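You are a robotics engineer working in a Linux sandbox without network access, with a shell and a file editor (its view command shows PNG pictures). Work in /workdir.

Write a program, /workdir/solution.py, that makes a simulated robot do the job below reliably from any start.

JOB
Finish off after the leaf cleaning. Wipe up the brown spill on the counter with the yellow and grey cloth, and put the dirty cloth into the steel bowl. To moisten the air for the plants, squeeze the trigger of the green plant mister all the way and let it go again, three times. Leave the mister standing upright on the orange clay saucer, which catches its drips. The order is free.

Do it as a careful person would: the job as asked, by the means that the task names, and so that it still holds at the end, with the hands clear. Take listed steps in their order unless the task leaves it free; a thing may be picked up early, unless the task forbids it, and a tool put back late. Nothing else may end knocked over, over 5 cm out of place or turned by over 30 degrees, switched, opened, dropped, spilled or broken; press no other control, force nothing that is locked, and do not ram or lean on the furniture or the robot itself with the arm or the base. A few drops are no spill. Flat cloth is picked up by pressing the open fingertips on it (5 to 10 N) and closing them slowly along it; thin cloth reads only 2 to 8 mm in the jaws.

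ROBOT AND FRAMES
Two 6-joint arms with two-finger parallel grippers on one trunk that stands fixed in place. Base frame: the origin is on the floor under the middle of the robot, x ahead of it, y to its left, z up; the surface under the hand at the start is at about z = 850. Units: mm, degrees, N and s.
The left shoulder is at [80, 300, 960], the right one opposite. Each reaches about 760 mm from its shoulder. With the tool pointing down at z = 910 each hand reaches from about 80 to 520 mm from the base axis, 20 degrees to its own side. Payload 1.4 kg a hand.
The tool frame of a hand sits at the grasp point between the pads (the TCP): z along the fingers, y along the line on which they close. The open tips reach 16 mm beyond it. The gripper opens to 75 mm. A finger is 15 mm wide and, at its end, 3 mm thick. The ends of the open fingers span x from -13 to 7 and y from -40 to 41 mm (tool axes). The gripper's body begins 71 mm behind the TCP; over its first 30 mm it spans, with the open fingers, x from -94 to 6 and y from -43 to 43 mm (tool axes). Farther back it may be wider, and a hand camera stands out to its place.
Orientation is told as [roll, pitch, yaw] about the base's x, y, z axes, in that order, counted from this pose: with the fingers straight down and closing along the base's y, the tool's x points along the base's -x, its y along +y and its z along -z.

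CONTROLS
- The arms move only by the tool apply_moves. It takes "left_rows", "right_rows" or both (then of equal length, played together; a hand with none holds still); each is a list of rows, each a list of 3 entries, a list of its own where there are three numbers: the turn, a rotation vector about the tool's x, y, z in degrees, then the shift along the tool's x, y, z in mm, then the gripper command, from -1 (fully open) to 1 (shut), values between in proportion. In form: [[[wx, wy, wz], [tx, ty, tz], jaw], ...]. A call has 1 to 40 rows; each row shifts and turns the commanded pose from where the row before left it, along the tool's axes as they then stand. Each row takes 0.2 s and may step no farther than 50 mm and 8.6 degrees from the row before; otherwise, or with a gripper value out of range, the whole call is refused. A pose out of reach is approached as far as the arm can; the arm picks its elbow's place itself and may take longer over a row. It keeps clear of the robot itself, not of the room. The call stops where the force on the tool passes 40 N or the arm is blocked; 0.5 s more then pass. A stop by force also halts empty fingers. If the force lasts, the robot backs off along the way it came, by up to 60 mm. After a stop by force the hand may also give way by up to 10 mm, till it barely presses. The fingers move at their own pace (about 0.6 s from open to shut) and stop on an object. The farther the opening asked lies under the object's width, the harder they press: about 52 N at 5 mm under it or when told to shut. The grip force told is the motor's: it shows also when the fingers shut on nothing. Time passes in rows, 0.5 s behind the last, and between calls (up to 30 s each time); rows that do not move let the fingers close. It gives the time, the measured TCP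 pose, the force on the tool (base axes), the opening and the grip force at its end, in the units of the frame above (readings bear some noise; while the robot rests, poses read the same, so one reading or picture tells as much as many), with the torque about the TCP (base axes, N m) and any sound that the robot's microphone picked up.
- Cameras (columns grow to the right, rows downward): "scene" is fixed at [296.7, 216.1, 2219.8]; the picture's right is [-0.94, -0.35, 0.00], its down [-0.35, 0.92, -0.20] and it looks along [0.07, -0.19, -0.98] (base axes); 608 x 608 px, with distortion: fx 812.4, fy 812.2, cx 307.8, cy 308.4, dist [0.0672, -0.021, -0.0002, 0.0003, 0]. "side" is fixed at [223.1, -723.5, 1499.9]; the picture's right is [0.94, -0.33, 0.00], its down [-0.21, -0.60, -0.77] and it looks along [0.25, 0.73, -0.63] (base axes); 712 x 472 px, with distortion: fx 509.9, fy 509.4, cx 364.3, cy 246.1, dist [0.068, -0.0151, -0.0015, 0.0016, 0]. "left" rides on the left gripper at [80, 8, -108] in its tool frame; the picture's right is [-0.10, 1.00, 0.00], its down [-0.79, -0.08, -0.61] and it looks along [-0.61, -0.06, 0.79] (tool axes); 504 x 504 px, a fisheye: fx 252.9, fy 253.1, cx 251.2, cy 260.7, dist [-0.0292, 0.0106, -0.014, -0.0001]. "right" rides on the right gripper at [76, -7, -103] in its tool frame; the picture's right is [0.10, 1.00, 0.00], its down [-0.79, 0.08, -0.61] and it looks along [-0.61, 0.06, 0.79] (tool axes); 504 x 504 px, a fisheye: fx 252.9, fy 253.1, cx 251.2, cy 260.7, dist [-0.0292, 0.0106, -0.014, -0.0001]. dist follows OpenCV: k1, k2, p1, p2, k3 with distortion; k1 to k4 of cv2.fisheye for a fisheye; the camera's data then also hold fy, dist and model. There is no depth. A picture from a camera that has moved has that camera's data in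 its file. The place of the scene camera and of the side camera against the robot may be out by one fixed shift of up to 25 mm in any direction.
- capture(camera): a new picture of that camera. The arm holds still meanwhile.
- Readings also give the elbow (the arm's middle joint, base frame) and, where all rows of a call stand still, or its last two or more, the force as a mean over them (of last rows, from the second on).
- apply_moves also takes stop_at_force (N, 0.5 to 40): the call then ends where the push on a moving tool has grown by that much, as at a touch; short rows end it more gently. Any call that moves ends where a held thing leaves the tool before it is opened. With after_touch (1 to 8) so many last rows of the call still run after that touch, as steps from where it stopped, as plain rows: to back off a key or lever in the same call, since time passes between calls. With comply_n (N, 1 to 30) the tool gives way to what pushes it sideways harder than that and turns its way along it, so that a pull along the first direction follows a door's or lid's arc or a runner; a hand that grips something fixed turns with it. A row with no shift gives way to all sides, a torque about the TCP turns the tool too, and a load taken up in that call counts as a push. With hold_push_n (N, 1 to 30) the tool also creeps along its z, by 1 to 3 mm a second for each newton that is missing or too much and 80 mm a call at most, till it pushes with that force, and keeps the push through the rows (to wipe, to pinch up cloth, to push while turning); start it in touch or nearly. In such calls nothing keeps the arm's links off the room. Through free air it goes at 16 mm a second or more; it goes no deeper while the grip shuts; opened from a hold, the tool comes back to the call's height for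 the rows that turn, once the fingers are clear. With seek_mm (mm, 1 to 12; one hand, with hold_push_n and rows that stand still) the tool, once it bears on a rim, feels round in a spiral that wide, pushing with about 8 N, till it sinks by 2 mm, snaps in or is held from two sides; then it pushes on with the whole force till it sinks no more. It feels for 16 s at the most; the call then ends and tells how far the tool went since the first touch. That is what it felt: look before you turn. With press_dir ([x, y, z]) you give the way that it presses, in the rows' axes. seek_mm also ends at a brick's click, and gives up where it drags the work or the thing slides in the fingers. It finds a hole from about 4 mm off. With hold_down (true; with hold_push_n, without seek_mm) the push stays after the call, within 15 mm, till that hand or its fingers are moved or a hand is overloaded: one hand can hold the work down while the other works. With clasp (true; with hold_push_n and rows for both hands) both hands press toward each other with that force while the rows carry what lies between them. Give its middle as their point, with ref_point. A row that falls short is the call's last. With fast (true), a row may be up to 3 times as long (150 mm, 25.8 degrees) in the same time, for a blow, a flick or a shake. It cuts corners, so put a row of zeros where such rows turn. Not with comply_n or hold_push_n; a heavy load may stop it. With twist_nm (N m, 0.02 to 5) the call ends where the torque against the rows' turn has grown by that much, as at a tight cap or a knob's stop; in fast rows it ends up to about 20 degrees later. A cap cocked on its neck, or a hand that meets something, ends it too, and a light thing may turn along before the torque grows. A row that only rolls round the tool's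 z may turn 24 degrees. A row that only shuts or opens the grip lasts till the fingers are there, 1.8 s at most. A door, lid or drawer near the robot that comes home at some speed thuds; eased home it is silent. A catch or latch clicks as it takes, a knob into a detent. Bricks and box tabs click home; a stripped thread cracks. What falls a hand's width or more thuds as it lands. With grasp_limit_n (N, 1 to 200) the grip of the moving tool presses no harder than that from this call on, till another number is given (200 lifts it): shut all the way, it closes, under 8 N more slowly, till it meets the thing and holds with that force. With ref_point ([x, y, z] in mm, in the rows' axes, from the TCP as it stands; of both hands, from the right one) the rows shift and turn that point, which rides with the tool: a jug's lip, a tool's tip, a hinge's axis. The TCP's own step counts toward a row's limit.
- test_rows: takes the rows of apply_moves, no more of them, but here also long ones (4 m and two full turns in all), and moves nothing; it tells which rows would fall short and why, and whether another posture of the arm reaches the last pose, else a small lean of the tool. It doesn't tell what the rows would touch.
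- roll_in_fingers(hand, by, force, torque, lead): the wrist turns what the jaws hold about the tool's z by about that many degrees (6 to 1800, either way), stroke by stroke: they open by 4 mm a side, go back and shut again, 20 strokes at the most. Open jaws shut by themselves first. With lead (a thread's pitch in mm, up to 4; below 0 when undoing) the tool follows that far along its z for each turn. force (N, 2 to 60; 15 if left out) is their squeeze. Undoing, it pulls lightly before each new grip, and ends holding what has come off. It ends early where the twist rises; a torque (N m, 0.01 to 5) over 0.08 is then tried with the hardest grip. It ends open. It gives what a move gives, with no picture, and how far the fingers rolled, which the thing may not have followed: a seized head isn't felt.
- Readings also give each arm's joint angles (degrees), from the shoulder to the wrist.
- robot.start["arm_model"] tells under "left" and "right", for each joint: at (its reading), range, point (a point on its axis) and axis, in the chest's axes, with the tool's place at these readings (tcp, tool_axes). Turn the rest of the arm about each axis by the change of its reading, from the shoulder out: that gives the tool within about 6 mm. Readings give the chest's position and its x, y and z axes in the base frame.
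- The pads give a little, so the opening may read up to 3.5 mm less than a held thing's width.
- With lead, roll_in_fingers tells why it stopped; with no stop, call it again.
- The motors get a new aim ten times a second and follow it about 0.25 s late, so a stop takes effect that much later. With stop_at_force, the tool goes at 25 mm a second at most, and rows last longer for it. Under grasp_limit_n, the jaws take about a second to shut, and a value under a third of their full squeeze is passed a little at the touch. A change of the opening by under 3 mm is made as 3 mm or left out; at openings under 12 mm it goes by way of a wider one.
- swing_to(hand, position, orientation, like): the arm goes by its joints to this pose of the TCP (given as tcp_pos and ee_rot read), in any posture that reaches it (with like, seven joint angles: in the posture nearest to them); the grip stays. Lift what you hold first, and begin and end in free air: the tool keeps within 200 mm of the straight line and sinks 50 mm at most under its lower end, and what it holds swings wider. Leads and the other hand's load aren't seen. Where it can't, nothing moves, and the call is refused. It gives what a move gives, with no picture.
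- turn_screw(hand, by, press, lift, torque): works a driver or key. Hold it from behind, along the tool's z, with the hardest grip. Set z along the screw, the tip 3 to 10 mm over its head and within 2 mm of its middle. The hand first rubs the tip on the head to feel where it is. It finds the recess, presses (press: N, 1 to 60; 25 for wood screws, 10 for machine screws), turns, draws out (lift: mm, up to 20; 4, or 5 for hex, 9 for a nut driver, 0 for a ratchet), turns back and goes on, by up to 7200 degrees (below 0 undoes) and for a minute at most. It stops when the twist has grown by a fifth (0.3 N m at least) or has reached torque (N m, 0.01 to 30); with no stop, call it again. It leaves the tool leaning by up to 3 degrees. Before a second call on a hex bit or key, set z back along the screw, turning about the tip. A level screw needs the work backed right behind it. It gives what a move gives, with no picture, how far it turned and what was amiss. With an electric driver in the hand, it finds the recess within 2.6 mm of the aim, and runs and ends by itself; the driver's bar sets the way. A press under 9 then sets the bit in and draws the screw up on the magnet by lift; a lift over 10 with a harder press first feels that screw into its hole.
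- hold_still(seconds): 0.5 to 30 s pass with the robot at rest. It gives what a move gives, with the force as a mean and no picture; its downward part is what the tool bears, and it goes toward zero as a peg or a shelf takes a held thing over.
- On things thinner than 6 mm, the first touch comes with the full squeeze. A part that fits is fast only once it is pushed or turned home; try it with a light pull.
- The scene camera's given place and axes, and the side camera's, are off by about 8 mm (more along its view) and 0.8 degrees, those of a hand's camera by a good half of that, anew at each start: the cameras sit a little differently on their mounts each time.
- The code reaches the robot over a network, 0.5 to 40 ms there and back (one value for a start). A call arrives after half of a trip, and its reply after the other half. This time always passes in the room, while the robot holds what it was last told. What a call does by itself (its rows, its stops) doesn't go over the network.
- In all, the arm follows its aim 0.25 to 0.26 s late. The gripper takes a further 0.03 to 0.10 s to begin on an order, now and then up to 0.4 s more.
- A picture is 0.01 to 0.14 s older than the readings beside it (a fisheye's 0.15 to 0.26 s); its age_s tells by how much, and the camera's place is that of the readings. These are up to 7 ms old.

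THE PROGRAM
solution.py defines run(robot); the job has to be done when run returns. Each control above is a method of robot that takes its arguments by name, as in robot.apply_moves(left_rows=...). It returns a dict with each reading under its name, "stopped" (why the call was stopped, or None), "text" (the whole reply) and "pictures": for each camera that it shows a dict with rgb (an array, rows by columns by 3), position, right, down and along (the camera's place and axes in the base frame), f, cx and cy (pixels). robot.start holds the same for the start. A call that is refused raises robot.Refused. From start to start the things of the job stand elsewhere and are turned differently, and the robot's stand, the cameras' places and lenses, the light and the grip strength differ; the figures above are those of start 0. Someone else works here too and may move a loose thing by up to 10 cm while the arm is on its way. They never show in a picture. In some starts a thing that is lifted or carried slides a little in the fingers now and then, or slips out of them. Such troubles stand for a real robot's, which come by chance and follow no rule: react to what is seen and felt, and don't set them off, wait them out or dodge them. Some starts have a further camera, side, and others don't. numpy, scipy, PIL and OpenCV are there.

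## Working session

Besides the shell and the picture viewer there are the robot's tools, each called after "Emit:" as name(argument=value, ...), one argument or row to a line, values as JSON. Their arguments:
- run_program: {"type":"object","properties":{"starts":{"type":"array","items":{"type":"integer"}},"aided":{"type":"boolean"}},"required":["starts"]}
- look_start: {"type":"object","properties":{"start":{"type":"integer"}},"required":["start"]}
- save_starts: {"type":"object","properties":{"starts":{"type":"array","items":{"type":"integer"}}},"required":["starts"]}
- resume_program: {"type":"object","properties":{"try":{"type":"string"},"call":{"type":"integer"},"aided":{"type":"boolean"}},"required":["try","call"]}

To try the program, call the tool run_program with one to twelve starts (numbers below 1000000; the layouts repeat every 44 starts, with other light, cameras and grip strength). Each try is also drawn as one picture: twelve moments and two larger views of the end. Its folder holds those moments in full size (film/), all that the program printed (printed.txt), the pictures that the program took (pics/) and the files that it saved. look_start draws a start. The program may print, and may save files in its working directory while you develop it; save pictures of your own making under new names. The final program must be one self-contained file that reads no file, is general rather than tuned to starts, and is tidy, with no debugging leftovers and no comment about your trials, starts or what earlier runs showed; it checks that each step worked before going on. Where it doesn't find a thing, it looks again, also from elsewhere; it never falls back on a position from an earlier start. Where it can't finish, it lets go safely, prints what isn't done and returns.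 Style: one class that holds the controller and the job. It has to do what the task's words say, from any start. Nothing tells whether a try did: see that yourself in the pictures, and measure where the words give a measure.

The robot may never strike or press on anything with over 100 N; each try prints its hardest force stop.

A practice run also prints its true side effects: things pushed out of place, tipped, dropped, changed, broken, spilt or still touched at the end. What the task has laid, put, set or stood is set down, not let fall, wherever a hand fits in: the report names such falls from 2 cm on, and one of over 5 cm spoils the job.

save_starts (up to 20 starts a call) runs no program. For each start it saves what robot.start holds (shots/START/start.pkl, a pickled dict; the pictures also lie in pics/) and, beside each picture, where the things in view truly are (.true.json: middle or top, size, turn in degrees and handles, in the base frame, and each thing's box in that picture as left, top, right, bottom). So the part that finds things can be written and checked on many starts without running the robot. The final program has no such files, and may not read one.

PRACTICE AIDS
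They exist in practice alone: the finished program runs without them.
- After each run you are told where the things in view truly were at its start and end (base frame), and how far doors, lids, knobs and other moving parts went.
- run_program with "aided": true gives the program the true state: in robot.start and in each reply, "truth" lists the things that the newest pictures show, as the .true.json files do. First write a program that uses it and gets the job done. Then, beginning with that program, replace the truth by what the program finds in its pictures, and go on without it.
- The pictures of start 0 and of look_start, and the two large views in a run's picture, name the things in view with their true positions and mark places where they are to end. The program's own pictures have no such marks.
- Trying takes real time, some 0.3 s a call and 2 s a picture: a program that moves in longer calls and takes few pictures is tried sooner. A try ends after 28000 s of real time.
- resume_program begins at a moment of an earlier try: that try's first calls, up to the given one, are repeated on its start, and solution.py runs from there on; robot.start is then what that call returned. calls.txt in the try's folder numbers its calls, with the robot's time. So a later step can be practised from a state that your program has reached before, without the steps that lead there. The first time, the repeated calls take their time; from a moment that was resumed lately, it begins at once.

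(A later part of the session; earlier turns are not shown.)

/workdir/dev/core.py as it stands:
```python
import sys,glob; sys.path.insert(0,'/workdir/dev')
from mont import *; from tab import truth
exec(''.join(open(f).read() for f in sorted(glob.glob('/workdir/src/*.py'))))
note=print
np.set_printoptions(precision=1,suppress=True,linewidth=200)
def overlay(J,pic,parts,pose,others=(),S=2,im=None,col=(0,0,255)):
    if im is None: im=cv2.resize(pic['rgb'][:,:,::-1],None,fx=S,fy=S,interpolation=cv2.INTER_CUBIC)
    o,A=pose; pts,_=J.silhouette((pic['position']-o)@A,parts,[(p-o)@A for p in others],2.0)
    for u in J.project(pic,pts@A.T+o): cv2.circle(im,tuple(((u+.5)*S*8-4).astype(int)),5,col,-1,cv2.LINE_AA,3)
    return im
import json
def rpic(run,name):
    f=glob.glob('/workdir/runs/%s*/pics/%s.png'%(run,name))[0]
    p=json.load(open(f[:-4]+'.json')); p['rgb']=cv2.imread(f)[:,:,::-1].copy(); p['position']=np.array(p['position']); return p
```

```bash
cd /workdir && cat src/70_cloth.py src/80_job.py src/90_run.py dev/dbg.py dev/e.py
```

```text
    # ---------------------------------------------------------------- the cloth

    def cloth_middle(self):
        return np.r_[self.cloth.mean(0), COUNTER]

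    def choose_pinch(self, hand, middle, tilts=(10, 20, 30, 35), near=None):
        """Merit, tilt and yaw of the best pinch there: closing along the cloth's length, and at a yaw near that one."""
        short = np.linalg.eigh(np.cov(self.cloth.T))[1][:, 0]
        across = np.degrees(np.arctan2(short[1], short[0]))
        choices = []
        for tilt, yaw in itertools.product(tilts, self.bearing(hand, middle) + np.arange(-90, 91, 10)):
            way = [self.tool_pose(middle + height * UP, tilt, yaw) for height in (CLOTH_HOVER, CLOTH_TOUCH)]
            skew = abs((yaw - across + 90) % 180 - 90)
            cost = 0.1 * skew + 0.1 * tilt + (0 if near is None else 0.1 * abs(yaw - near))
            choices.append((self.ease(hand, way) - cost, tilt, yaw))
        return max(choices)

    def pinch_cloth(self, hand, **wishes):
        """Press the open fingertips on the cloth's middle and shut them; returns the pose there, or None."""
        self.opening[hand] = FULL_OPENING
        for _ in range(4):
            middle = self.cloth_middle()
            merit, tilt, yaw = self.choose_pinch(hand, middle, **wishes)
            if merit < -5:
                return None
            self.travel(hand, self.tool_pose(middle + CLOTH_HOVER * UP, tilt, yaw))
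            self.refresh(self.look('scene'), 'bowl')
            if self.refresh(self.look(hand), 'cloth'):
                return None
            note('   cloth by hand', self.cloth_middle() - middle, len(self.cloth), merit, tilt, yaw)
            if np.linalg.norm(self.cloth_middle() - middle) < 30:
                break
        position, axes = self.tool_pose(self.cloth_middle() + CLOTH_TOUCH * UP, tilt, yaw)
        self.settle(hand, (position + 25 * UP, axes), within=4, tries=2, step=20)
        self.bear(hand, -PINCH_FORCE / 2, (position, axes), step=7)
        position[2] = self.pose(hand)[0][2]
        self.bear(hand, -PINCH_FORCE, (position, axes), step=7)
        note('   pressed', self.pose(hand)[0] - position, position, self.readings[hand + '_wrist_force'])
        self.set_opening(hand, 0, rows=12, rest=2)
        note('   pinched', self.readings[hand + '_opening'], self.pose(hand)[0] - position)
        if self.holding_cloth(hand):
            return position, axes
        self.let_go_cloth(hand)
        return None

    def holding_cloth(self, hand):
        return self.readings[hand + '_opening'] > 1.2

    def let_go_cloth(self, hand, rise=CLOTH_HOVER):
        self.trim[hand][:] = 0
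        position, axes = self.pose(hand)
        self.bear(hand, 0.0, (position, axes))
        self.set_opening(hand, 50, rows=4, rest=1)
        self.move(hand, (np.r_[position[:2], max(position[2], COUNTER + rise)], axes), step=20)

    def plan_wipe(self, hand):
        """Tilt, yaw and the far ends of three strokes that take the cloth over the whole spill."""
        points = np.c_[PLAN[self.spill], np.full(self.spill.sum(), COUNTER + CLOTH_TOUCH)]
        middle = (points.min(0) + points.max(0)) / 2
        plans = []
        for tilt, yaw in itertools.product((25, 35), range(-120, -29, 10) if hand == LEFT else range(30, 121, 10)):
            ahead, aside = self.turn(yaw * UP).T[:2]
            far = ((points - middle) @ ahead).max()
            ends, lacking = [], 0
            for lane in (0, -25, 25):
                for short in range(0, 121, 10):
                    end = middle + lane * aside + (far - short) * ahead
                    if self.ease(hand, [self.tool_pose(end, tilt, yaw)]) >= 22:
                        break
                ends.append(end)
                lacking += short / 3
            start = middle - 130 * ahead
            merit = self.ease(hand, [self.tool_pose(start, tilt, yaw)]) - 0.5 * lacking - 0.5 * abs(abs(yaw) - 90)
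            plans.append((merit, tilt, yaw, start, ends))
        return max(plans, key=lambda plan: plan[0])

    def drag(self, hand, height, tilt, yaw, *places):
        """Slide the pinched cloth through these places; tells whether it is still held."""
        self.move(hand, *(self.tool_pose([*place[:2], height], tilt, yaw) for place in places), step=20)
        return self.holding_cloth(hand)

    def spill_left(self, pic):
        """How many square mm of the spill's place look brown, and how many are hidden."""
        brown = self.brownness(pic)
        place = ndimage.binary_dilation(self.spill, iterations=4)
        around = ndimage.binary_dilation(self.spill, iterations=16) & ~place & np.isfinite(brown)
        level = np.median(brown[around]) if around.any() else 0.0
        seen = ndimage.binary_erosion(np.isfinite(brown), iterations=2)
        return ((brown > level + 0.035) & seen & place).sum() * PLAN_STEP ** 2, (self.spill & ~seen).sum() * PLAN_STEP ** 2

    def hand_over_place(self, hand, tilt, yaw):
        """Where this hand can leave the cloth so that the other one reaches it."""
        def merit(place):
            reach = min(self.ease(hand, [self.tool_pose(place + CLOTH_TOUCH * UP, tilt, yaw)]),
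                        self.choose_pinch(self.other(hand), place, tilts=(20, 35))[0])
            return reach + 0.1 * min(np.linalg.norm(place - self.bowl), 280) - 0.03 * np.linalg.norm(place - spill)

        spill = np.r_[PLAN[self.spill].mean(0), COUNTER]
        return max((spill + [x, y, 0] for x in (-10, 30) for y in range(-20, 131, 30)), key=merit)

    def wipe_strokes(self, hand, pinch):
        """Slide the pinched cloth over the spill, lane by lane; tells whether the spill is gone."""
        height, yaw = pinch[0][2], self.yaw_of(pinch[1])
        self.bear(hand, -WIPE_FORCE, pinch)
        for _ in range(3):
            for lane in range(3):
                self.refresh(self.look('scene'), 'bowl')
                _, tilt, yaw, start, ends = self.plan_wipe(hand)
                if not self.drag(hand, height, tilt, yaw, start, ends[lane], start):
                    return False
            if not self.drag(hand, height, tilt, yaw, start - self.turn(yaw * UP) @ [50, 0, 0]):
                return False
            if self.spill_gone():
                self.drag(hand, height, tilt, yaw, self.hand_over_place(hand, tilt, yaw))
                return True
        return False

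    def spill_gone(self):
        brown, hidden = self.spill_left(self.look('scene'))
        return brown < 40 and hidden < 0.25 * self.spill.sum() * PLAN_STEP ** 2

    def wipe(self):
        if self.spill is None:
            self.survey('spill')
        for _ in range(5):
            self.survey('cloth', 'bowl', 'saucer', 'mister')
            _, tilt, yaw, _, _ = self.plan_wipe(LEFT)
            pinch = self.pinch_cloth(LEFT, tilts=(tilt,), near=yaw)
            wiped = pinch is not None and self.wipe_strokes(LEFT, pinch)
            if pinch is not None:
                self.let_go_cloth(LEFT)
            self.park(LEFT)
            if wiped:
                return
        raise Unfinished('the spill is not wiped up')

    def bowl_way(self, hand):
        """The best way down into the bowl: its merit and its poses."""
        ways = []
        bearing = self.bearing(hand, self.bowl)
        for tilt, shift, low in itertools.product((0, 8, 16, 24, 32), range(-20, 41, 10), (38, 50, 62, 80)):
            place = self.bowl + self.turn(bearing * UP) @ [shift, 0, 0]
            way = [self.tool_pose(self.bowl + CLOTH_CLEAR * UP, 70, bearing), self.tool_pose(place + 200 * UP, 42, bearing),
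                   self.tool_pose(place + 130 * UP, max(tilt, 15), bearing), self.tool_pose(place + low * UP, tilt, bearing)]
            ways.append((self.ease(hand, way[-1:], enough=20) - 0.25 * low - 0.05 * abs(shift), way))
        ways = sorted(ways, key=lambda way: -way[0])[:12]
        return max(((merit + self.ease(hand, way, enough=18), way) for merit, way in ways), key=lambda way: way[0])

    def cloth_in_bowl(self):
        """Whether the cloth shows through the bowl's mouth and nowhere else."""
        eye = np.array(self.robot.start['pictures']['scene']['position'])
        at_rim = self.cloth + (eye[:2] - self.cloth) * (BOWL_HEIGHT - 10) / (eye[2] - COUNTER - 10)
        return np.mean(np.linalg.norm(at_rim - self.bowl[:2], axis=1) < BOWL_RADIUS) > 0.98

    def carry_cloth(self, hand, pinch):
        """Lift the pinched cloth, lower it into the bowl and let it go there."""
        position, axes = pinch
        self.bear(hand, CLOTH_WEIGHT, (position + 40 * UP, axes))
        if not self.holding_cloth(hand):
            return self.let_go_cloth(hand)
        self.move(hand, self.tool_pose([*position[:2], COUNTER + CLOTH_CLEAR], 75, self.yaw_of(axes)), step=25)
        for _ in range(3):
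            self.refresh(self.look('scene'), 'bowl')
            way = self.bowl_way(hand)[1]
            if not self.holding_cloth(hand) or np.linalg.norm(way[0][0] - self.pose(hand)[0]) < 20:
                break
            self.move(hand, way[0], step=25)
        if not self.holding_cloth(hand):
            return self.set_opening(hand, FULL_OPENING)
        self.move(hand, *way[1:], step=20)
        self.let_go_cloth(hand, rise=0)
        self.move(hand, *way[2:0:-1], step=25)

    def stow_cloth(self):
        for _ in range(6):
            self.survey('cloth', 'bowl', 'saucer', 'mister')
            if self.cloth_in_bowl():
                return
            pinch = self.pinch_cloth(RIGHT)
            if pinch is not None:
                self.carry_cloth(RIGHT, pinch)
            self.park(RIGHT)
        raise Unfinished('the cloth is not in the bowl')

    # ------------------------------------------------------------------ the job

    def free_hands(self):
        """Put down whatever is held, and take the hands away."""
        for hand in HANDS:
            self.load[hand] = 0.0
            self.set_opening(hand, FULL_OPENING, rows=4)
            self.park(hand)

    def attempt(self, step):
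        """Do one step; returns what kept it from being done, or None."""
        try:
            step()
        except (Unfinished, self.robot.Refused) as trouble:
            try:
                self.free_hands()
            except (Unfinished, self.robot.Refused):
                pass
            return str(trouble)
        return None

    def finish(self):
        self.refresh(self.look('scene'), 'spill', 'cloth')
        steps = {'misting': self.mist, 'mister on the saucer': self.place_mister,
                 'wiping': self.wipe, 'cloth in the bowl': self.stow_cloth}
        troubles = {name: self.attempt(step) for name, step in steps.items()}
        troubles['mister on the saucer'] = self.attempt(self.place_mister)
        for name, trouble in troubles.items():
            if trouble:
                print(f'Not done: {name} ({trouble})')


def run(robot):
    LeafCareFinish(robot).finish()

import pickle
np.set_printoptions(precision=1,suppress=True,linewidth=200)
LOG=[]
def note(*a): LOG.append(' '.join(str(x) for x in a))
class Spy:
    def __init__(s,robot):
        s.r=robot; s.start=robot.start; s.Refused=robot.Refused; s.T={}; s.n=0; s.k=0; s.tr(robot.start); s.log=[]
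    def tr(s,r):
        for t in r.get('truth',[]): s.T[t['name']]=t
    def __getattr__(s,k):
        f=getattr(s.r,k)
        def g(**kw):
            r=f(**kw); s.n+=1; s.tr(r); s.log.append((k,kw,r))
            extra=[l[:100] for l in r.get('text','').split('\n') if l.startswith(('heard','stopped')) or 'out of reach' in l]
            if extra or r.get('stopped'): note('   #%d'%s.n,r.get('stopped'),extra)
            return r
        return g
    def mis(s):
        m=s.T['plant mister']; return 'true %s yaw %s tilt %s trig %s'%(m['centre'],m['yaw'],m['tilt'],s.T['trigger of the mister']['now'])
    def save(s):
        pickle.dump([(k,kw,{a:b for a,b in r.items() if a!='pictures'}|{'pictures':{c:{a:b for a,b in p.items() if a!='rgb'} for c,p in r.get('pictures',{}).items()}}) for k,kw,r in s.log],open('log.pkl','wb')); open('notes.txt','w').write('\n'.join(LOG)+'\n')
def draw(J,name):
    pic,share,strength,(o,A),hidden=J.dbg; G,Lb,W=J.mister_parts(); S=2
    im=cv2.resize(pic['rgb'][:,:,::-1],None,fx=S,fy=S,interpolation=cv2.INTER_CUBIC)
    for parts,oth,O,B,col in ((G+Lb+W,[(p-o)@A for p in hidden],o,A,(0,0,255)),(hidden[:4],[],np.zeros(3),np.eye(3),(255,255,0))):
        pts,_=J.silhouette((pic['position']-O)@B,parts,oth,2.5)
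        for u in J.project(pic,pts@B.T+O): cv2.circle(im,tuple(((u+.5)*S*8-4).astype(int)),6,col,-1,cv2.LINE_AA,3)
    cv2.imwrite('fit_%s.png'%name,im[:800,250:750])
def trace(J,S,names):
    def fmt(v):
        if isinstance(v,tuple) and len(v)==2 and getattr(v[1],'shape',0)==(3,3): return '%s/%s'%(v[0],J.turn_vector(v[1]))
        if isinstance(v,(tuple,list)): return '('+' '.join(fmt(x) for x in v[:4])+')'
        if isinstance(v,(float,np.floating)): return '%.1f'%v
        if isinstance(v,dict): return '.'
        if isinstance(v,np.ndarray) and v.size>9: return 'arr'
        return str(v)
    for n in names:
        def wrap(n,f):
            def g(*a,**k):
                r=f(*a,**k)
                if n=='sight_mister':
                    S.k+=1; draw(J,'%02d'%S.k); P,R=J.pose(a[0]); o,A=J.dbg[3]
                    note('#%d'%S.n,'fit',S.k,a[0][0],'%.2f'%J.dbg[1],'foot',o,'rot',J.turn_vector(A@J.turn(-90*UP)),'edge',A.T@(P+R@EDGE_POINT-o),'op',J.readings[a[0]+'_opening'],S.mis() if S.T else '')
                else: note('#%d'%S.n,n,*[fmt(x) for x in a if isinstance(x,str)],'->',fmt(r))
                return r
            return g
        setattr(J,n,wrap(n,getattr(J,n)))

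def run(robot):
    import time
    S=Spy(robot); J=LeafCareFinish(S); t=time.process_time()
    trace(J,S,'sight_mister approach_mister enclose_mister squeeze lift_mister carry_way let_go_mister on_saucer staging_place pinch_cloth plan_wipe spill_left bowl_way hand_over_place cloth_in_bowl attempt'.split())
    try: J.finish()
    finally:
        S.save()
        print('calls',S.n,'t',J.readings['time_s'],'cpu %.0f'%(time.process_time()-t),'clicks',sum('click' in r.get('text','') for _,_,r in S.log),'stops',[(i+1,r['stopped'][:30]) for i,(_,_,r) in enumerate(S.log) if r.get('stopped')],'reach',[i+1 for i,(_,_,r) in enumerate(S.log) if 'out of reach' in r.get('text','')],'heard',[(i+1,l[7:30]) for i,(_,_,r) in enumerate(S.log) for l in r.get('text','').split('\n') if l.startswith('heard') and 'click' not in l])
```

Emit:
run_program(
  starts=[35,31,41],
  aided=true,
)

```text
start 35: the program ran to its end; ended at 208 s after 147 calls; force stops 0; side effects: basin was pushed out of place; picture: runs/016_start35/film.png
truly, at the start (base frame, mm): microfibre cloth middle [507.0, 240.0, 856.0], its own corners [[632.0, 162.0, 853.0], [648.0, 229.0, 858.0], [396.0, 179.0, 859.0], [373.0, 167.0, 854.0]], 57% lying open; steel mixing bowl middle [511.0, -161.0, 912.0], turned -179.0 degrees; trigger of the mister middle [710.0, 129.0, 1030.0], turned to -0.0 degrees (shut 0.0, open 20.0); plant mister middle [710.0, 90.0, 931.0], turned -90.0 degrees; plant saucer middle [783.0, -198.0, 864.0], turned 22.0 degrees; mid-height leaf at the front of the middle plant middle [593.0, 501.0, 1011.0], turned to 0.0 degrees (shut 0.0, open 55.0); wilted leaf middle [658.0, 470.0, 975.0], turned -90.0 degrees; long leaf of the back plant middle [680.0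, 330.0, 1054.0], turned to 0.4 degrees (shut 0.0, open 55.0); largest low leaf at the front of the middle plant middle [610.0, 536.0, 988.0], turned to 0.0 degrees (shut 0.0, open 55.0); mid-height leaf at the front right of the middle p middle [674.0, 460.0, 1004.0], turned to 0.3 degrees (shut 0.0, open 55.0); stalk of the mid-height leaf at the front of the m middle [645.0, 529.0, 1003.0], turned to 0.1 degrees (shut 0.0, open -45.0); stalk of the largest low leaf at the front of the  middle [652.0, 538.0, 979.0], turned to 0.0 degrees (shut 0.0, open -45.0); second largest low leaf at the front of the middle middle [628.0, 563.0, 982.0], turned to -0.0 degrees (shut 0.0, open 55.0); smallest low leaf at the front of the middle plant middle [671.0, 520.0, 984.0], turned to 0.0 degrees (shut 0.0, open 55.0); stalk of the mid-height leaf at the front right of middle [685.0, 501.0, 989.0], turned to 0.0 degrees (shut 0.0, open -45.0); low leaf at the front right of the left plant middle [430.0, 659.0, 952.0], turned to 0.5 degrees (shut 0.0, open 55.0)
truly, at the end (base frame, mm): microfibre cloth middle [509.0, -201.0, 881.0], its own corners [[502.0, -248.0, 858.0], [498.0, -240.0, 862.0], [509.0, -124.0, 876.0], [506.0, -145.0, 857.0]], 17% lying open; steel mixing bowl middle [516.0, -197.0, 912.0], turned 139.0 degrees; trigger of the mister middle [754.0, -181.0, 1038.0], turned to -0.0 degrees (shut 0.0, open 20.0); plant mister middle [778.0, -212.0, 939.0], turned -52.0 degrees; plant saucer middle [783.0, -198.0, 864.0], turned 22.0 degrees; mid-height leaf at the front of the middle plant middle [593.0, 501.0, 1011.0], turned to 0.0 degrees (shut 0.0, open 55.0); low leaf at the front right of the left plant middle [430.0, 659.0, 952.0], turned to 0.5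 degrees (shut 0.0, open 55.0); dark leaf of the left plant middle [551.0, 613.0, 1040.0], turned to 0.8 degrees (shut 0.0, open 55.0); wilted leaf middle [658.0, 470.0, 975.0], turned -90.0 degrees; mid-height leaf at the front right of the left pla middle [489.0, 681.0, 1027.0], turned to 0.0 degrees (shut 0.0, open 55.0); long leaf of the back plant middle [680.0, 330.0, 1054.0], turned to 0.4 degrees (shut 0.0, open 55.0); high leaf at the front of the middle plant middle [619.0, 571.0, 1029.0], turned to 0.1 degrees (shut 0.0, open 55.0); stalk of the mid-height leaf at the front of the m middle [645.0, 529.0, 1003.0], turned to 0.1 degrees (shut 0.0, open -45.0); mid-height leaf at the front right of the middle p middle [674.0, 460.0, 1004.0], turned to 0.3 degrees (shut 0.0, open 55.0); smaller high leaf at the front of the left plant middle [436.0, 733.0, 1077.0], turned to 0.1 degrees (shut 0.0, open 55.0); second largest low leaf at the front of the middle middle [628.0, 563.0, 982.0], turned to -0.0 degrees (shut 0.0, open 55.0)
truly, parts that move: trigger of the mister turns from 0 (shut) to 20 (open) degrees: -0 at the start, -0 to 20 on the way, -0 at the end; mid-height leaf at the front of the middle plant turns from 0 (shut) to 55 (open) degrees: 0 at the start, 0 to 0 on the way, 0 at the end; long leaf of the back plant turns from 0 (shut) to 55 (open) degrees: 0.4 at the start, 0.4 to 0.4 on the way, 0.4 at the end; largest low leaf at the front of the middle plant turns from 0 (shut) to 55 (open) degrees: 0 at the start, 0 to 0 on the way, 0 at the end; mid-height leaf at the front right of the middle p turns from 0 (shut) to 55 (open) degrees: 0.3 at the start, 0.3 to 0.3 on the way, 0.3 at the end; stalk of the mid-height leaf at the front of the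 m turns from 0 (shut) to -45 (open) degrees: 0.1 at the start, 0.1 to 0.1 on the way, 0.1 at the end; stalk of the largest low leaf at the front of the  turns from 0 (shut) to -45 (open) degrees: 0 at the start, 0 to 0 on the way, 0 at the end; second largest low leaf at the front of the middle turns from 0 (shut) to 55 (open) degrees: -0 at the start, -0 to -0 on the way, -0 at the end
calls 147 t 207.6 cpu 15 clicks 3 stops [] reach [] heard []

start 31: the program ran to its end; ended at 175 s after 120 calls; force stops 0; side effects: none; picture: runs/016_start31/film.png
truly, at the start (base frame, mm): microfibre cloth middle [457.0, 90.0, 856.0], its own corners [[582.0, 12.0, 853.0], [598.0, 79.0, 858.0], [346.0, 29.0, 859.0], [323.0, 17.0, 854.0]], 57% lying open; steel mixing bowl middle [450.0, -320.0, 912.0], turned -90.0 degrees; trigger of the mister middle [660.0, -21.0, 1030.0], turned to -0.0 degrees (shut 0.0, open 20.0); plant mister middle [660.0, -60.0, 931.0], turned -90.0 degrees; plant saucer middle [832.0, -219.0, 864.0], turned -114.0 degrees; low leaf at the front right of the left plant middle [380.0, 509.0, 952.0], turned to 0.5 degrees (shut 0.0, open 55.0); mid-height leaf at the front of the middle plant middle [543.0, 351.0, 1011.0], turned to 0.0 degrees (shut 0.0, open 55.0); dark leaf of the left plant middle [501.0, 463.0, 1040.0], turned to 0.8 degrees (shut 0.0, open 55.0); mid-height leaf at the front right of the left pla middle [439.0, 531.0, 1027.0], turned to 0.0 degrees (shut 0.0, open 55.0); largest low leaf at the front of the middle plant middle [560.0, 386.0, 988.0], turned to 0.0 degrees (shut 0.0, open 55.0); high leaf at the front of the middle plant middle [569.0, 421.0, 1029.0], turned to 0.1 degrees (shut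 0.0, open 55.0); wilted leaf middle [608.0, 320.0, 975.0], turned -90.0 degrees; smaller high leaf at the front of the left plant middle [386.0, 583.0, 1077.0], turned to 0.1 degrees (shut 0.0, open 55.0); stalk of the mid-height leaf at the front of the m middle [595.0, 379.0, 1003.0], turned to 0.1 degrees (shut 0.0, open -45.0); stalk of the largest low leaf at the front of the  middle [602.0, 388.0, 979.0], turned to 0.0 degrees (shut 0.0, open -45.0); stalk of the low leaf at the front right of the le middle [472.0, 564.0, 985.0], turned to 0.2 degrees (shut 0.0, open -45.0)
truly, at the end (base frame, mm): microfibre cloth middle [435.0, -317.0, 883.0], its own corners [[411.0, -340.0, 857.0], [415.0, -361.0, 860.0], [422.0, -253.0, 876.0], [409.0, -308.0, 857.0]], 18% lying open; steel mixing bowl middle [450.0, -320.0, 912.0], turned -90.0 degrees; trigger of the mister middle [817.0, -183.0, 1038.0], turned to -0.0 degrees (shut 0.0, open 20.0); plant mister middle [815.0, -222.0, 939.0], turned -93.0 degrees; plant saucer middle [832.0, -219.0, 864.0], turned -114.0 degrees; mid-height leaf at the front of the middle plant middle [543.0, 351.0, 1011.0], turned to 0.0 degrees (shut 0.0, open 55.0); wilted leaf middle [608.0, 320.0, 975.0], turned -90.0 degrees; stalk of the largest low leaf at the front of the  middle [602.0, 388.0, 979.0], turned to 0.0 degrees (shut 0.0, open -45.0); smallest low leaf at the front of the middle plant middle [621.0, 370.0, 984.0], turned to 0.0 degrees (shut 0.0, open 55.0); mid-height leaf at the front right of the middle p middle [624.0, 310.0, 1004.0], turned to 0.3 degrees (shut 0.0, open 55.0); high leaf at the front right of the middle plant middle [635.0, 355.0, 1031.0], turned to 0.0 degrees (shut 0.0, open 55.0); long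 leaf of the back plant middle [630.0, 180.0, 1054.0], turned to 0.4 degrees (shut 0.0, open 55.0); larger mid-height leaf at the front left of the ba middle [672.0, 270.0, 1028.0], turned to 0.1 degrees (shut 0.0, open 55.0); silver dragon alocasia in the purple pot middle [655.0, 385.0, 912.0], turned -90.0 degrees; stalk of the low leaf at the back of the middle pl middle [691.0, 374.0, 979.0], turned to -0.0 degrees (shut 0.0, open 45.0); larger high leaf at the front left of the back pla middle [707.0, 283.0, 1074.0], turned to 0.0 degrees (shut 0.0, open 55.0)
truly, parts that move: trigger of the mister turns from 0 (shut) to 20 (open) degrees: -0 at the start, -0 to 20 on the way, -0 at the end; low leaf at the front right of the left plant turns from 0 (shut) to 55 (open) degrees: 0.5 at the start, 0.5 to 0.5 on the way, 0.5 at the end; mid-height leaf at the front of the middle plant turns from 0 (shut) to 55 (open) degrees: 0 at the start, 0 to 0 on the way, 0 at the end; dark leaf of the left plant turns from 0 (shut) to 55 (open) degrees: 0.8 at the start, 0.8 to 0.8 on the way, 0.8 at the end; mid-height leaf at the front right of the left pla turns from 0 (shut) to 55 (open) degrees: 0 at the start, 0 to 0 on the way, 0 at the end; largest low leaf at the front of the middle plant turns from 0 (shut) to 55 (open) degrees: 0 at the start, 0 to 0 on the way, 0 at the end; high leaf at the front of the middle plant turns from 0 (shut) to 55 (open) degrees: 0.1 at the start, 0.1 to 0.1 on the way, 0.1 at the end; smaller high leaf at the front of the left plant turns from 0 (shut) to 55 (open) degrees: 0.1 at the start, 0.1 to 0.1 on the way, 0.1 at the end
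calls 120 t 174.1 cpu 11 clicks 3 stops [] reach [] heard []

start 41: the program ran to its end; ended at 465 s after 374 calls; force stops 0; side effects: none; picture: runs/016_start41/film.png
truly, at the start (base frame, mm): microfibre cloth middle [507.0, 190.0, 856.0], its own corners [[632.0, 112.0, 853.0], [648.0, 179.0, 858.0], [396.0, 129.0, 859.0], [373.0, 117.0, 854.0]], 57% lying open; steel mixing bowl middle [526.0, -189.0, 912.0], turned -92.0 degrees; trigger of the mister middle [710.0, 79.0, 1030.0], turned to -0.0 degrees (shut 0.0, open 20.0); plant mister middle [710.0, 40.0, 931.0], turned -90.0 degrees; plant saucer middle [827.0, -181.0, 864.0], turned 72.0 degrees; mid-height leaf at the front of the middle plant middle [593.0, 451.0, 1011.0], turned to 0.0 degrees (shut 0.0, open 55.0); wilted leaf middle [658.0, 420.0, 975.0], turned -90.0 degrees; largest low leaf at the front of the middle plant middle [610.0, 486.0, 988.0], turned to 0.0 degrees (shut 0.0, open 55.0); low leaf at the front right of the left plant middle [430.0, 609.0, 952.0], turned to 0.5 degrees (shut 0.0, open 55.0); mid-height leaf at the front right of the middle p middle [674.0, 410.0, 1004.0], turned to 0.3 degrees (shut 0.0, open 55.0); stalk of the mid-height leaf at the front of the m middle [645.0, 479.0, 1003.0], turned to 0.1 degrees (shut 0.0, open -45.0); second largest low leaf at the front of the middle middle [628.0, 513.0, 982.0], turned to -0.0 degrees (shut 0.0, open 55.0); stalk of the largest low leaf at the front of the  middle [652.0, 488.0, 979.0], turned to 0.0 degrees (shut 0.0, open -45.0); long leaf of the back plant middle [680.0, 280.0, 1054.0], turned to 0.4 degrees (shut 0.0, open 55.0); smallest low leaf at the front of the middle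 plant middle [671.0, 470.0, 984.0], turned to 0.0 degrees (shut 0.0, open 55.0); dark leaf of the left plant middle [551.0, 563.0, 1040.0], turned to 0.8 degrees (shut 0.0, open 55.0)
truly, at the end (base frame, mm): microfibre cloth middle [554.0, -187.0, 886.0], its own corners [[500.0, -203.0, 858.0], [569.0, -187.0, 857.0], [495.0, -126.0, 876.0], [492.0, -136.0, 866.0]], 19% lying open; steel mixing bowl middle [526.0, -189.0, 912.0], turned -92.0 degrees; trigger of the mister middle [684.0, 59.0, 1030.0], turned to -0.0 degrees (shut 0.0, open 20.0); plant mister middle [693.0, 21.0, 931.0], turned -77.0 degrees; plant saucer middle [827.0, -181.0, 864.0], turned 72.0 degrees; low leaf at the front right of the left plant middle [430.0, 609.0, 952.0], turned to 0.5 degrees (shut 0.0, open 55.0); mid-height leaf at the front of the middle plant middle [593.0, 451.0, 1011.0], turned to 0.0 degrees (shut 0.0, open 55.0); dark leaf of the left plant middle [551.0, 563.0, 1040.0], turned to 0.8 degrees (shut 0.0, open 55.0); mid-height leaf at the front right of the left pla middle [489.0, 631.0, 1027.0], turned to 0.0 degrees (shut 0.0, open 55.0); smaller high leaf at the front of the left plant middle [436.0, 683.0, 1077.0], turned to 0.1 degrees (shut 0.0, open 55.0); high leaf at the front of the middle plant middle [619.0, 521.0, 1029.0], turned to 0.1 degrees (shut 0.0, open 55.0); wilted leaf middle [658.0, 420.0, 975.0], turned -90.0 degrees; mid-height leaf at the front right of the middle p middle [674.0, 410.0, 1004.0], turned to 0.3 degrees (shut 0.0, open 55.0); long leaf of the back plant middle [680.0, 280.0, 1054.0], turned to 0.4 degrees (shut 0.0, open 55.0); larger high leaf at the front of the left plant middle [522.0, 688.0, 1076.0], turned to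 0.3 degrees (shut 0.0, open 55.0); smallest low leaf at the front of the middle plant middle [671.0, 470.0, 984.0], turned to 0.0 degrees (shut 0.0, open 55.0)
truly, parts that move: trigger of the mister turns from 0 (shut) to 20 (open) degrees: -0 at the start, -0 to 20 on the way, -0 at the end; mid-height leaf at the front of the middle plant turns from 0 (shut) to 55 (open) degrees: 0 at the start, 0 to 0 on the way, 0 at the end; largest low leaf at the front of the middle plant turns from 0 (shut) to 55 (open) degrees: 0 at the start, 0 to 0 on the way, 0 at the end; low leaf at the front right of the left plant turns from 0 (shut) to 55 (open) degrees: 0.5 at the start, 0.5 to 0.5 on the way, 0.5 at the end; mid-height leaf at the front right of the middle p turns from 0 (shut) to 55 (open) degrees: 0.3 at the start, 0.3 to 0.3 on the way, 0.3 at the end; stalk of the mid-height leaf at the front of the m turns from 0 (shut) to -45 (open) degrees: 0.1 at the start, 0.1 to 0.1 on the way, 0.1 at the end; second largest low leaf at the front of the middle turns from 0 (shut) to 55 (open) degrees: -0 at the start, -0 to -0 on the way, -0 at the end; stalk of the largest low leaf at the front of the  turns from 0 (shut) to -45 (open) degrees: 0 at the start, 0 to 0 on the way, 0 at the end
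Not done: mister on the saucer (the mister is not on the saucer)
calls 374 t 464.9 cpu 29 clicks 3 stops [] reach [] heard []
```

```bash
cd /workdir && cut -c1-230 runs/016_start35/notes.txt; python dev/lg.py 016_start35 bowl | head -30
```

```text
#7 fit 1 l 0.96 foot [709.2  87.5 865.6] rot [-0.6 -2.6  2.1] edge [  6.5 110.2 161.1] op 75.1 true [710.0, 90.0, 931.0] yaw -90.0 tilt 0 trig -0.0
#9 fit 2 l 0.96 foot [723.4  80.6 848.8] rot [-0.4 -3.   1.3] edge [ 11.8  65.8 173.3] op 75.1 true [710.0, 90.0, 931.0] yaw -90.0 tilt 0 trig -0.0
#11 fit 3 l 0.94 foot [718.7  75.5 848.2] rot [-0.4 -2.8  0.2] edge [ 17.4  32.3 173.4] op 75.1 true [710.0, 90.0, 931.0] yaw -90.0 tilt 0 trig -0.0
#11 approach_mister left -> True
#17 fit 4 l 1.00 foot [718.1  76.  850.7] rot [-0.5 -3.  -0.2] edge [ 15.6  -2.2 170.4] op 75.1 true [710.0, 90.0, 931.0] yaw -90.0 tilt 0 trig -0.0
#17 enclose_mister left -> True
   #18 None ['heard: click']
   squeezed 50.8 51.5
#19 squeeze left -> True
#20 fit 5 l 0.98 foot [718.6  77.1 850.9] rot [-0.6 -2.7  0.2] edge [ 12.4  -3.5 169.5] op 75.1 true [711.0, 91.0, 931.0] yaw -90.0 tilt 0 trig -0.0
#23 fit 6 l 0.98 foot [719.1  77.6 852.4] rot [-0.6 -3.  -0. ] edge [ 14.6  -0.1 164.8] op 75.1 true [711.0, 91.0, 931.0] yaw -90.0 tilt 0 trig -0.0
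#26 fit 7 l 1.00 foot [719.6  77.5 852.3] rot [-0.6 -3.2 -0.4] edge [ 15.3   0.2 169.1] op 75.1 true [711.0, 91.0, 931.0] yaw -90.0 tilt 0 trig -0.0
#26 enclose_mister left -> True
   #27 None ['heard: click']
   squeezed 50.8 51.9
#28 squeeze left -> True
#29 fit 8 l 0.96 foot [719.8  79.4 852. ] rot [-0.5 -3.3 -0.2] edge [ 13.6  -0.4 172. ] op 75.1 true [711.0, 93.0, 931.0] yaw -90.0 tilt 0 trig -0.0
#29 enclose_mister left -> True
   #30 None ['heard: click']
   squeezed 50.9 51.4
#31 squeeze left -> True
#32 fit 9 l 0.98 foot [719.1  80.6 851.6] rot [-0.6 -3.7  3.2] edge [ 13.1  -4.2 172.4] op 75.1 true [709.0, 95.0, 931.0] yaw -85.0 tilt 0 trig -0.0
#33 attempt -> None
#34 on_saucer -> False
   plans [(-45, 30), (-45, 30), (31, 14), (28, -4)]
#39 fit 10 r 0.97 foot [728.5  88.1 825.1] rot [1.2 1.2 6.6] edge [-18.8 137.2 198.3] op 75.1 true [709.0, 95.0, 931.0] yaw -85.0 tilt 0 trig -0.0
#39 approach_mister right -> False
#40 on_saucer -> False
   plans [(-45, 30), (-45, 30), (20, -16), (25, -31)]
#41 staging_place left -> ([680.  30. 850.] (0 0 0))
#45 fit 11 l 0.95 foot [718.2  79.9 852.4] rot [-0.3 -2.7  7.6] edge [ 12.2 119.8 172.9] op 75.1 true [709.0, 95.0, 931.0] yaw -85.0 tilt 0 trig -0.0
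#47 fit 12 l 1.00 foot [720.7  87.  848.9] rot [-0.2 -2.5  6.5] edge [ -4.7  65.1 169. ] op 46.1 true [709.0, 95.0, 931.0] yaw -85.0 tilt 0 trig -0.0
#49 fit 13 l 0.99 foot [717.   83.2 850.3] rot [-0.  -2.3  5.4] edge [  1.1  31.8 168.2] op 46.1 true [709.0, 95.0, 931.0] yaw -85.0 tilt 0 trig -0.0
#49 approach_mister left -> True
#52 fit 14 l 0.98 foot [718.2  83.7 849.6] rot [-0.1 -3.3  5. ] edge [  0.9  -0.8 167.9] op 46.1 true [710.0, 94.0, 931.0] yaw -84.0 tilt 0 trig -0.0
#52 enclose_mister left -> True
#54 fit 15 l 0.98 foot [718.5  83.7 850.1] rot [-0.4 -3.4  4.7] edge [ -0.1  -1.8 166.7] op 28.3 true [710.0, 95.0, 931.0] yaw -84.0 tilt 0 trig -0.0
#56 lift_mister left -> [148.1  -1.5   0.9]/[-70.1 -70.1  67.9]
#57 fit 16 l 1.00 foot [718.8  83.6 895.7] rot [-0.4 -3.4  5. ] edge [ -0.1  -1.7 166.9] op 28.3 true [710.0, 95.0, 973.0] yaw -84.0 tilt 0 trig -0.0
   head 0.29 [4.8 1.3 0. ]
#58 carry_way left -> (29.8 (0 0 0) [ 697.7   57.3 1043.4]/[-1.9 87.8  2.2])
#60 fit 17 l 1.00 foot [689.9  27.6 895.3] rot [-0.4 -3.7 -0.3] edge [ -0.1  -1.9 166.8] op 28.3 true [681.0, 40.0, 973.0] yaw -89.0 tilt 0 trig -0.0
   head 0.21 [4.7 1.3 0. ]
   too high by [-1.4  0.3 -0.1]
#68 let_go_mister left -> None
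#70 on_saucer -> False
   plans [(-41, 28), (-51, 30), (20, 28), (25, 30)]
#74 fit 18 r 0.95 foot [679.5  29.  850.1] rot [1.  0.3 3.3] edge [  7.8 119.4 168.5] op 75.1 true [679.0, 41.0, 931.0] yaw -88.0 tilt 0 trig -0.0
#77 fit 19 r 0.98 foot [678.3  31.3 850.4] rot [1.4 0.3 0.9] edge [ -0.1  60.9 165.5] op 46.1 true [679.0, 41.0, 931.0] yaw -88.0 tilt 0 trig -0.0
#79 fit 20 r 0.97 foot [680.4  30.6 852.9] rot [1.2 1.1 1.3] edge [  1.7  34.9 162.2] op 46.1 true [679.0, 41.0, 931.0] yaw -88.0 tilt 0 trig -0.0
#79 approach_mister right -> True
#82 fit 21 r 1.00 foot [675.2  32.3 851.7] rot [1.3 1.4 1.3] edge [ -0.7  -0.9 164.6] op 46.1 true [679.0, 41.0, 931.0] yaw -87.0 tilt 0 trig -0.0
#82 enclose_mister right -> True
#84 fit 22 r 1.00 foot [674.9  32.4 852.5] rot [1.4 1.7 3.1] edge [ -0.1  -0.7 164.7] op 28.3 true [679.0, 40.0, 931.0] yaw -87.0 tilt 0 trig -0.0
#88 lift_mister right -> [145.4   1.1  14.4]/[-74.6 -72.7  68.1]
#89 fit 23 r 1.00 foot [676.7  33.2 903.3] rot [1.9 1.4 3.7] edge [ -0.1  -0.5 164.8] op 28.3 true [680.0, 41.0, 979.0] yaw -87.0 tilt 0 trig -0.0
   head 0.24 [2.3 0.6 0. ]
#90 carry_way right -> (-10.6 (36.8 12 6) [ 752.6  -88.2 1042.7]/[-14.6  92.8  16. ])
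#95 fit 24 r 1.00 foot [ 769.2 -217.6  905.2] rot [ 3.6 -5.8 38.7] edge [ -0.2  -1.  164.8] op 28.3 true [770.0, -216.0, 983.0] yaw -52.0 tilt 8 trig -0.0
   head 0.23 [ -0. -11.   0.]
   too high by [-0.4  1.5  1.4]
#102 let_go_mister right -> None
#104 on_saucer -> True
#104 attempt -> None
#105 plan_wipe left -> (30.0 25 -90 [485.  168.8 870. ])
   cloth by hand [18.4  8.3  0. ] 4284 26.74625918250635 25 -86.36772430548567
   pressed [-3.3  1.5 -1.6] [522.9 249.5 861.4] [4.7, 0.7, 8.5]
   pinched 8.8 [ 1.2  0.4 -2.8]
#112 pinch_cloth left -> [522.9 249.5 861.4]/[109.5 116.7 -24.3]
#114 plan_wipe left -> (30.0 25 -90 [485.  168.8 870. ])
#116 plan_wipe left -> (30.0 25 -90 [485.  168.8 870. ])
#118 plan_wipe left -> (30.0 25 -90 [485.  168.8 870. ])
#121 spill_left -> (0.0 0.0)
#121 hand_over_place left -> [475.9  56.2 850. ]
#126 attempt -> None
#127 cloth_in_bowl -> False
   cloth by hand [-19.9  21.4   0. ] 4987 24.56998162154992 35 73.23193188857505
   pressed [-0.1  0.3 -0.7] [437.8  99.1 879.4] [0.9, 0.1, 8.1]
   pinched 13.0 [-0.6  0.7 -1.7]
#134 pinch_cloth right -> [437.8  99.1 879.4]/[-89.1 120.   28.1]
#137 bowl_way right -> (28.0 ([ 511.2 -215.  1160. ]/[-10.9 109.6   7.6] [ 521.1 -213.  1050. ]/[-13.7 137.4   5.2] [ 521.1 -213.   980. ]/[-16.3 164.2   2.2] [ 521.1 -213.   888. ]/[-17.  171.2   1.2]))
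#139 bowl_way right -> (25.1 ([ 513.6 -211.7 1160. ]/[-11.2 109.6   7.9] [ 523.4 -209.7 1050. ]/[-14.1 137.4   5.4] [ 523.4 -209.7  980. ]/[-16.8 164.2   2.2] [ 523.4 -209.7  888. ]/[-17.5 171.1   1.2]))
#146 cloth_in_bowl -> True
#146 attempt -> None
#147 on_saucer -> True
#147 attempt -> None
1 None [ 511. -161.  912.] 0
91 108.2 [ 516. -197.  912.] 0
```

```bash
cd /workdir && cut -c1-230 runs/016_start41/notes.txt | head -50; cat dev/lg.py dev/plan.py
```

```text
#7 fit 1 l 0.96 foot [718.3  41.9 843.2] rot [1.4 0.3 1.1] edge [ 16.8 133.3 177.1] op 74.9 true [710.0, 40.0, 931.0] yaw -90.0 tilt 0 trig -0.0
#10 fit 2 l 0.95 foot [702.   42.  852.1] rot [1.4 1.1 0.2] edge [ 14.1  61.8 168.7] op 74.9 true [710.0, 40.0, 931.0] yaw -90.0 tilt 0 trig -0.0
#12 fit 3 l 0.97 foot [706.2  44.1 851.5] rot [1.3 0.7 0.8] edge [ 12.   36.  170.9] op 74.9 true [710.0, 40.0, 931.0] yaw -90.0 tilt 0 trig -0.0
#12 approach_mister left -> True
#18 fit 4 l 1.00 foot [697.3  38.  851.5] rot [1.3 1.6 0.7] edge [ 18.3  -3.8 165. ] op 74.9 true [710.0, 40.0, 931.0] yaw -90.0 tilt 0 trig -0.0
#21 fit 5 l 0.98 foot [698.5  34.9 853.2] rot [ 1.   0.7 -0.3] edge [ 17.   -1.9 164.9] op 74.9 true [710.0, 40.0, 931.0] yaw -90.0 tilt 0 trig -0.0
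#23 fit 6 l 1.00 foot [697.3  35.2 852.8] rot [ 0.9  0.6 -0.9] edge [ 16.3  -1.6 171.2] op 74.9 true [710.0, 39.0, 931.0] yaw -90.0 tilt 0 trig -0.0
#23 enclose_mister left -> True
   #24 None ['heard: click']
   squeezed 51.2 52.3
#25 squeeze left -> True
#26 fit 7 l 1.00 foot [698.3  33.4 852.5] rot [ 1.   0.2 -0.4] edge [ 17.6  -1.4 171.9] op 74.9 true [709.0, 36.0, 931.0] yaw -89.0 tilt 0 trig -0.0
#26 enclose_mister left -> True
   #27 None ['heard: click']
   squeezed 51.5 52.5
#28 squeeze left -> True
#29 fit 8 l 1.00 foot [698.9  32.1 852.5] rot [ 1.   0.2 -0.5] edge [ 17.9   0.6 172.5] op 74.6 true [709.0, 34.0, 931.0] yaw -89.0 tilt 0 trig -0.0
#29 enclose_mister left -> True
   #30 None ['heard: click']
   squeezed 51.5 52.5
#31 squeeze left -> True
#32 fit 9 l 0.98 foot [698.5  35.4 852.3] rot [1.  0.1 0.3] edge [ 15.8  -1.  172.8] op 74.9 true [708.0, 37.0, 931.0] yaw -88.0 tilt 0 trig -0.0
#33 attempt -> None
#34 on_saucer -> False
   plans [(-85, 30), (-97, 30), (-12, 26), (-15, 22)]
#38 attempt -> the mister or the saucer is out of reach
#39 plan_wipe left -> (16.7 35 -90 [472.5 131.2 870. ])
   cloth by hand [-6.8 -6.2  0. ] 5156 25.642898071446222 35 -81.48529484958208
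   pressed [-2.  -0.  -0.5] [487.8 196.4 872.6] [3.2, 0.3, 8.9]
   pinched 8.0 [ 2.2 -1.4  0. ]
#46 pinch_cloth left -> [487.8 196.4 872.6]/[ 98.2 114.  -31. ]
#48 plan_wipe left -> (16.7 35 -90 [472.5 131.2 870. ])
#50 plan_wipe left -> (16.7 35 -90 [472.5 131.2 870. ])
#52 plan_wipe left -> (16.7 35 -90 [472.5 131.2 870. ])
#55 spill_left -> (0.0 0.0)
#55 hand_over_place left -> [466.2  75.4 850. ]
#61 attempt -> None
#62 cloth_in_bowl -> False
   cloth by hand [-35.6 -44.7   0. ] 1874 0.030509482758452222 35 42.79907847191228
   cloth by hand [42.5 50.2  0. ] 4463 25.400407084658433 30 61.88637120539803
#68 pinch_cloth right -> None
#70 cloth_in_bowl -> False
   cloth by hand [-38.4 -47.1   0. ] 1803 -0.2173332793746514 35 42.80225862183878
   cloth by hand [22.9 25.7  0. ] 3357 25.49520069128992 30 61.89433494384693
   cloth by hand [6.4 6.6 0. ] 3667 23.777133271279812 35 62.28207821391351
   pressed [-2.3 -0.2 -1.3] [469.7  83.6 866.9] [3.7, 2.3, 10.4]
   pinched 10.2 [ 2.5  4.  -1.9]
#83 pinch_cloth right -> [469.7  83.6 866.9]/[-76.6 126.9  24.2]
#86 bowl_way right -> (22.6 ([ 514.7 -200.3 1160. ]/[-12.1 109.5   8.4] [ 544.  -193.8 1050. ]/[-15.1 137.3   5.8] [ 544.  -193.8  980. ]/[-17.1 155.2   3.6] [ 544.  -193.8  900. ]/[-17.1 155.2   3.6]))
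#88 bowl_way right -> (22.6 ([ 513.8 -197.  1160. ]/[-12.4 109.5   8.7] [ 543.  -190.3 1050. ]/[-15.6 137.3   6. ] [ 543.  -190.3  980. ]/[-17.6 155.1   3.7] [ 543.  -190.3  900. ]/[-17.6 155.1   3.7]))
import pickle,sys,glob,numpy as np
np.set_printoptions(precision=1,suppress=True,linewidth=200)
# lg.py RUN first last : calls with pose ; lg.py RUN thing : when the thing moved
L=pickle.load(open(glob.glob('/workdir/runs/'+sys.argv[1]+'*/log.pkl')[0],'rb'))
if sys.argv[2].isdigit():
    for i in range(int(sys.argv[2]),int(sys.argv[3])+1):
        k,kw,r=L[i-1]
        h=[x for x in ('left','right') if x+'_rows' in kw]
        if not h:
            T={t['name']:t for t in r.get('truth',[])}; m=T.get('plant mister')
            print(i,k,kw,(m['centre'],m['tilt']) if m else ''); continue
        h=h[0]; rows=kw[h+'_rows']
        print(i,h[0],len(rows),'sum',np.sum([x[1] for x in rows],0),'pos',r[h+'_tcp_pos'],r[h+'_ee_rot'],'F',r[h+'_wrist_force'],'op',r[h+'_opening'],'elb',r[h+'_elbow'])
        for l in r['text'].split('\n'):
            if 'out of reach' in l or 'stopped' in l: print('    ',l[:420])
else:
    last=None
    for i,(k,kw,r) in enumerate(L):
        for t in r.get('truth',[]):
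            if sys.argv[2] in t['name'] and 'trigger' not in t['name'] and 'head' not in t['name']:
                c=np.array(t['centre'])
                if last is None or np.linalg.norm(c-last)>(float(sys.argv[3]) if len(sys.argv)>3 else 2.5): print(i+1,r.get('time_s'),c,t.get('tilt')); last=c
exec(open('/workdir/dev/core.py').read())
import time
class R: pass
note=lambda *a:None
for i in (map(int,sys.argv[1:]) if sys.argv[1:] else range(44)):
    s=load(i); r=R(); r.start=s; J=LeafCareFinish(r); T=truth(i); t=time.time()
    c=lambda n:np.r_[T[n]['centre'][:2],850.]
    p=s['pictures']['scene']; J.refresh(p,'cloth','spill')
    J.bowl,J.saucer,J.mister=c('steel mixing bowl'),c('plant saucer'),(c('plant mister'),J.turn(90*UP))
    tr=J.choose_grip(LEFT,J.mister,TRIGGER_GRIP)[0]
    h,yaw,pl,st=J.plan_placing(); out=''
    if st:
        J.mister=(st[0],J.held_at(J.planned_hold(yaw,pl),st[0],st[1][0])[1]@J.planned_hold(yaw,pl)[1]); out='stage %s %s'%(st[0][:2],st[1][0]); h,yaw,pl,st=J.plan_placing()
    hold=J.planned_hold(yaw,pl); spot=J.saucer+8*UP; P=J.grip_on(J.mister,yaw,pl); J.pose=lambda hand:(P[0]+45*UP,P[1])
    sts=J.stances(h,hold,spot); m,stance,_=J.carry_way(h,hold,spot,sts)
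    print(i,'trig %.0f'%tr,h,yaw,pl[2],'take %.0f'%J.choose_grip(h,J.mister,pl)[0],'leave %.0f'%sts[0][0],'carry %.0f'%m,np.array(stance).round(),'bowl %.0f'%J.bowl_way(RIGHT)[0],out,st or '','%.0fs'%(time.time()-t))
```

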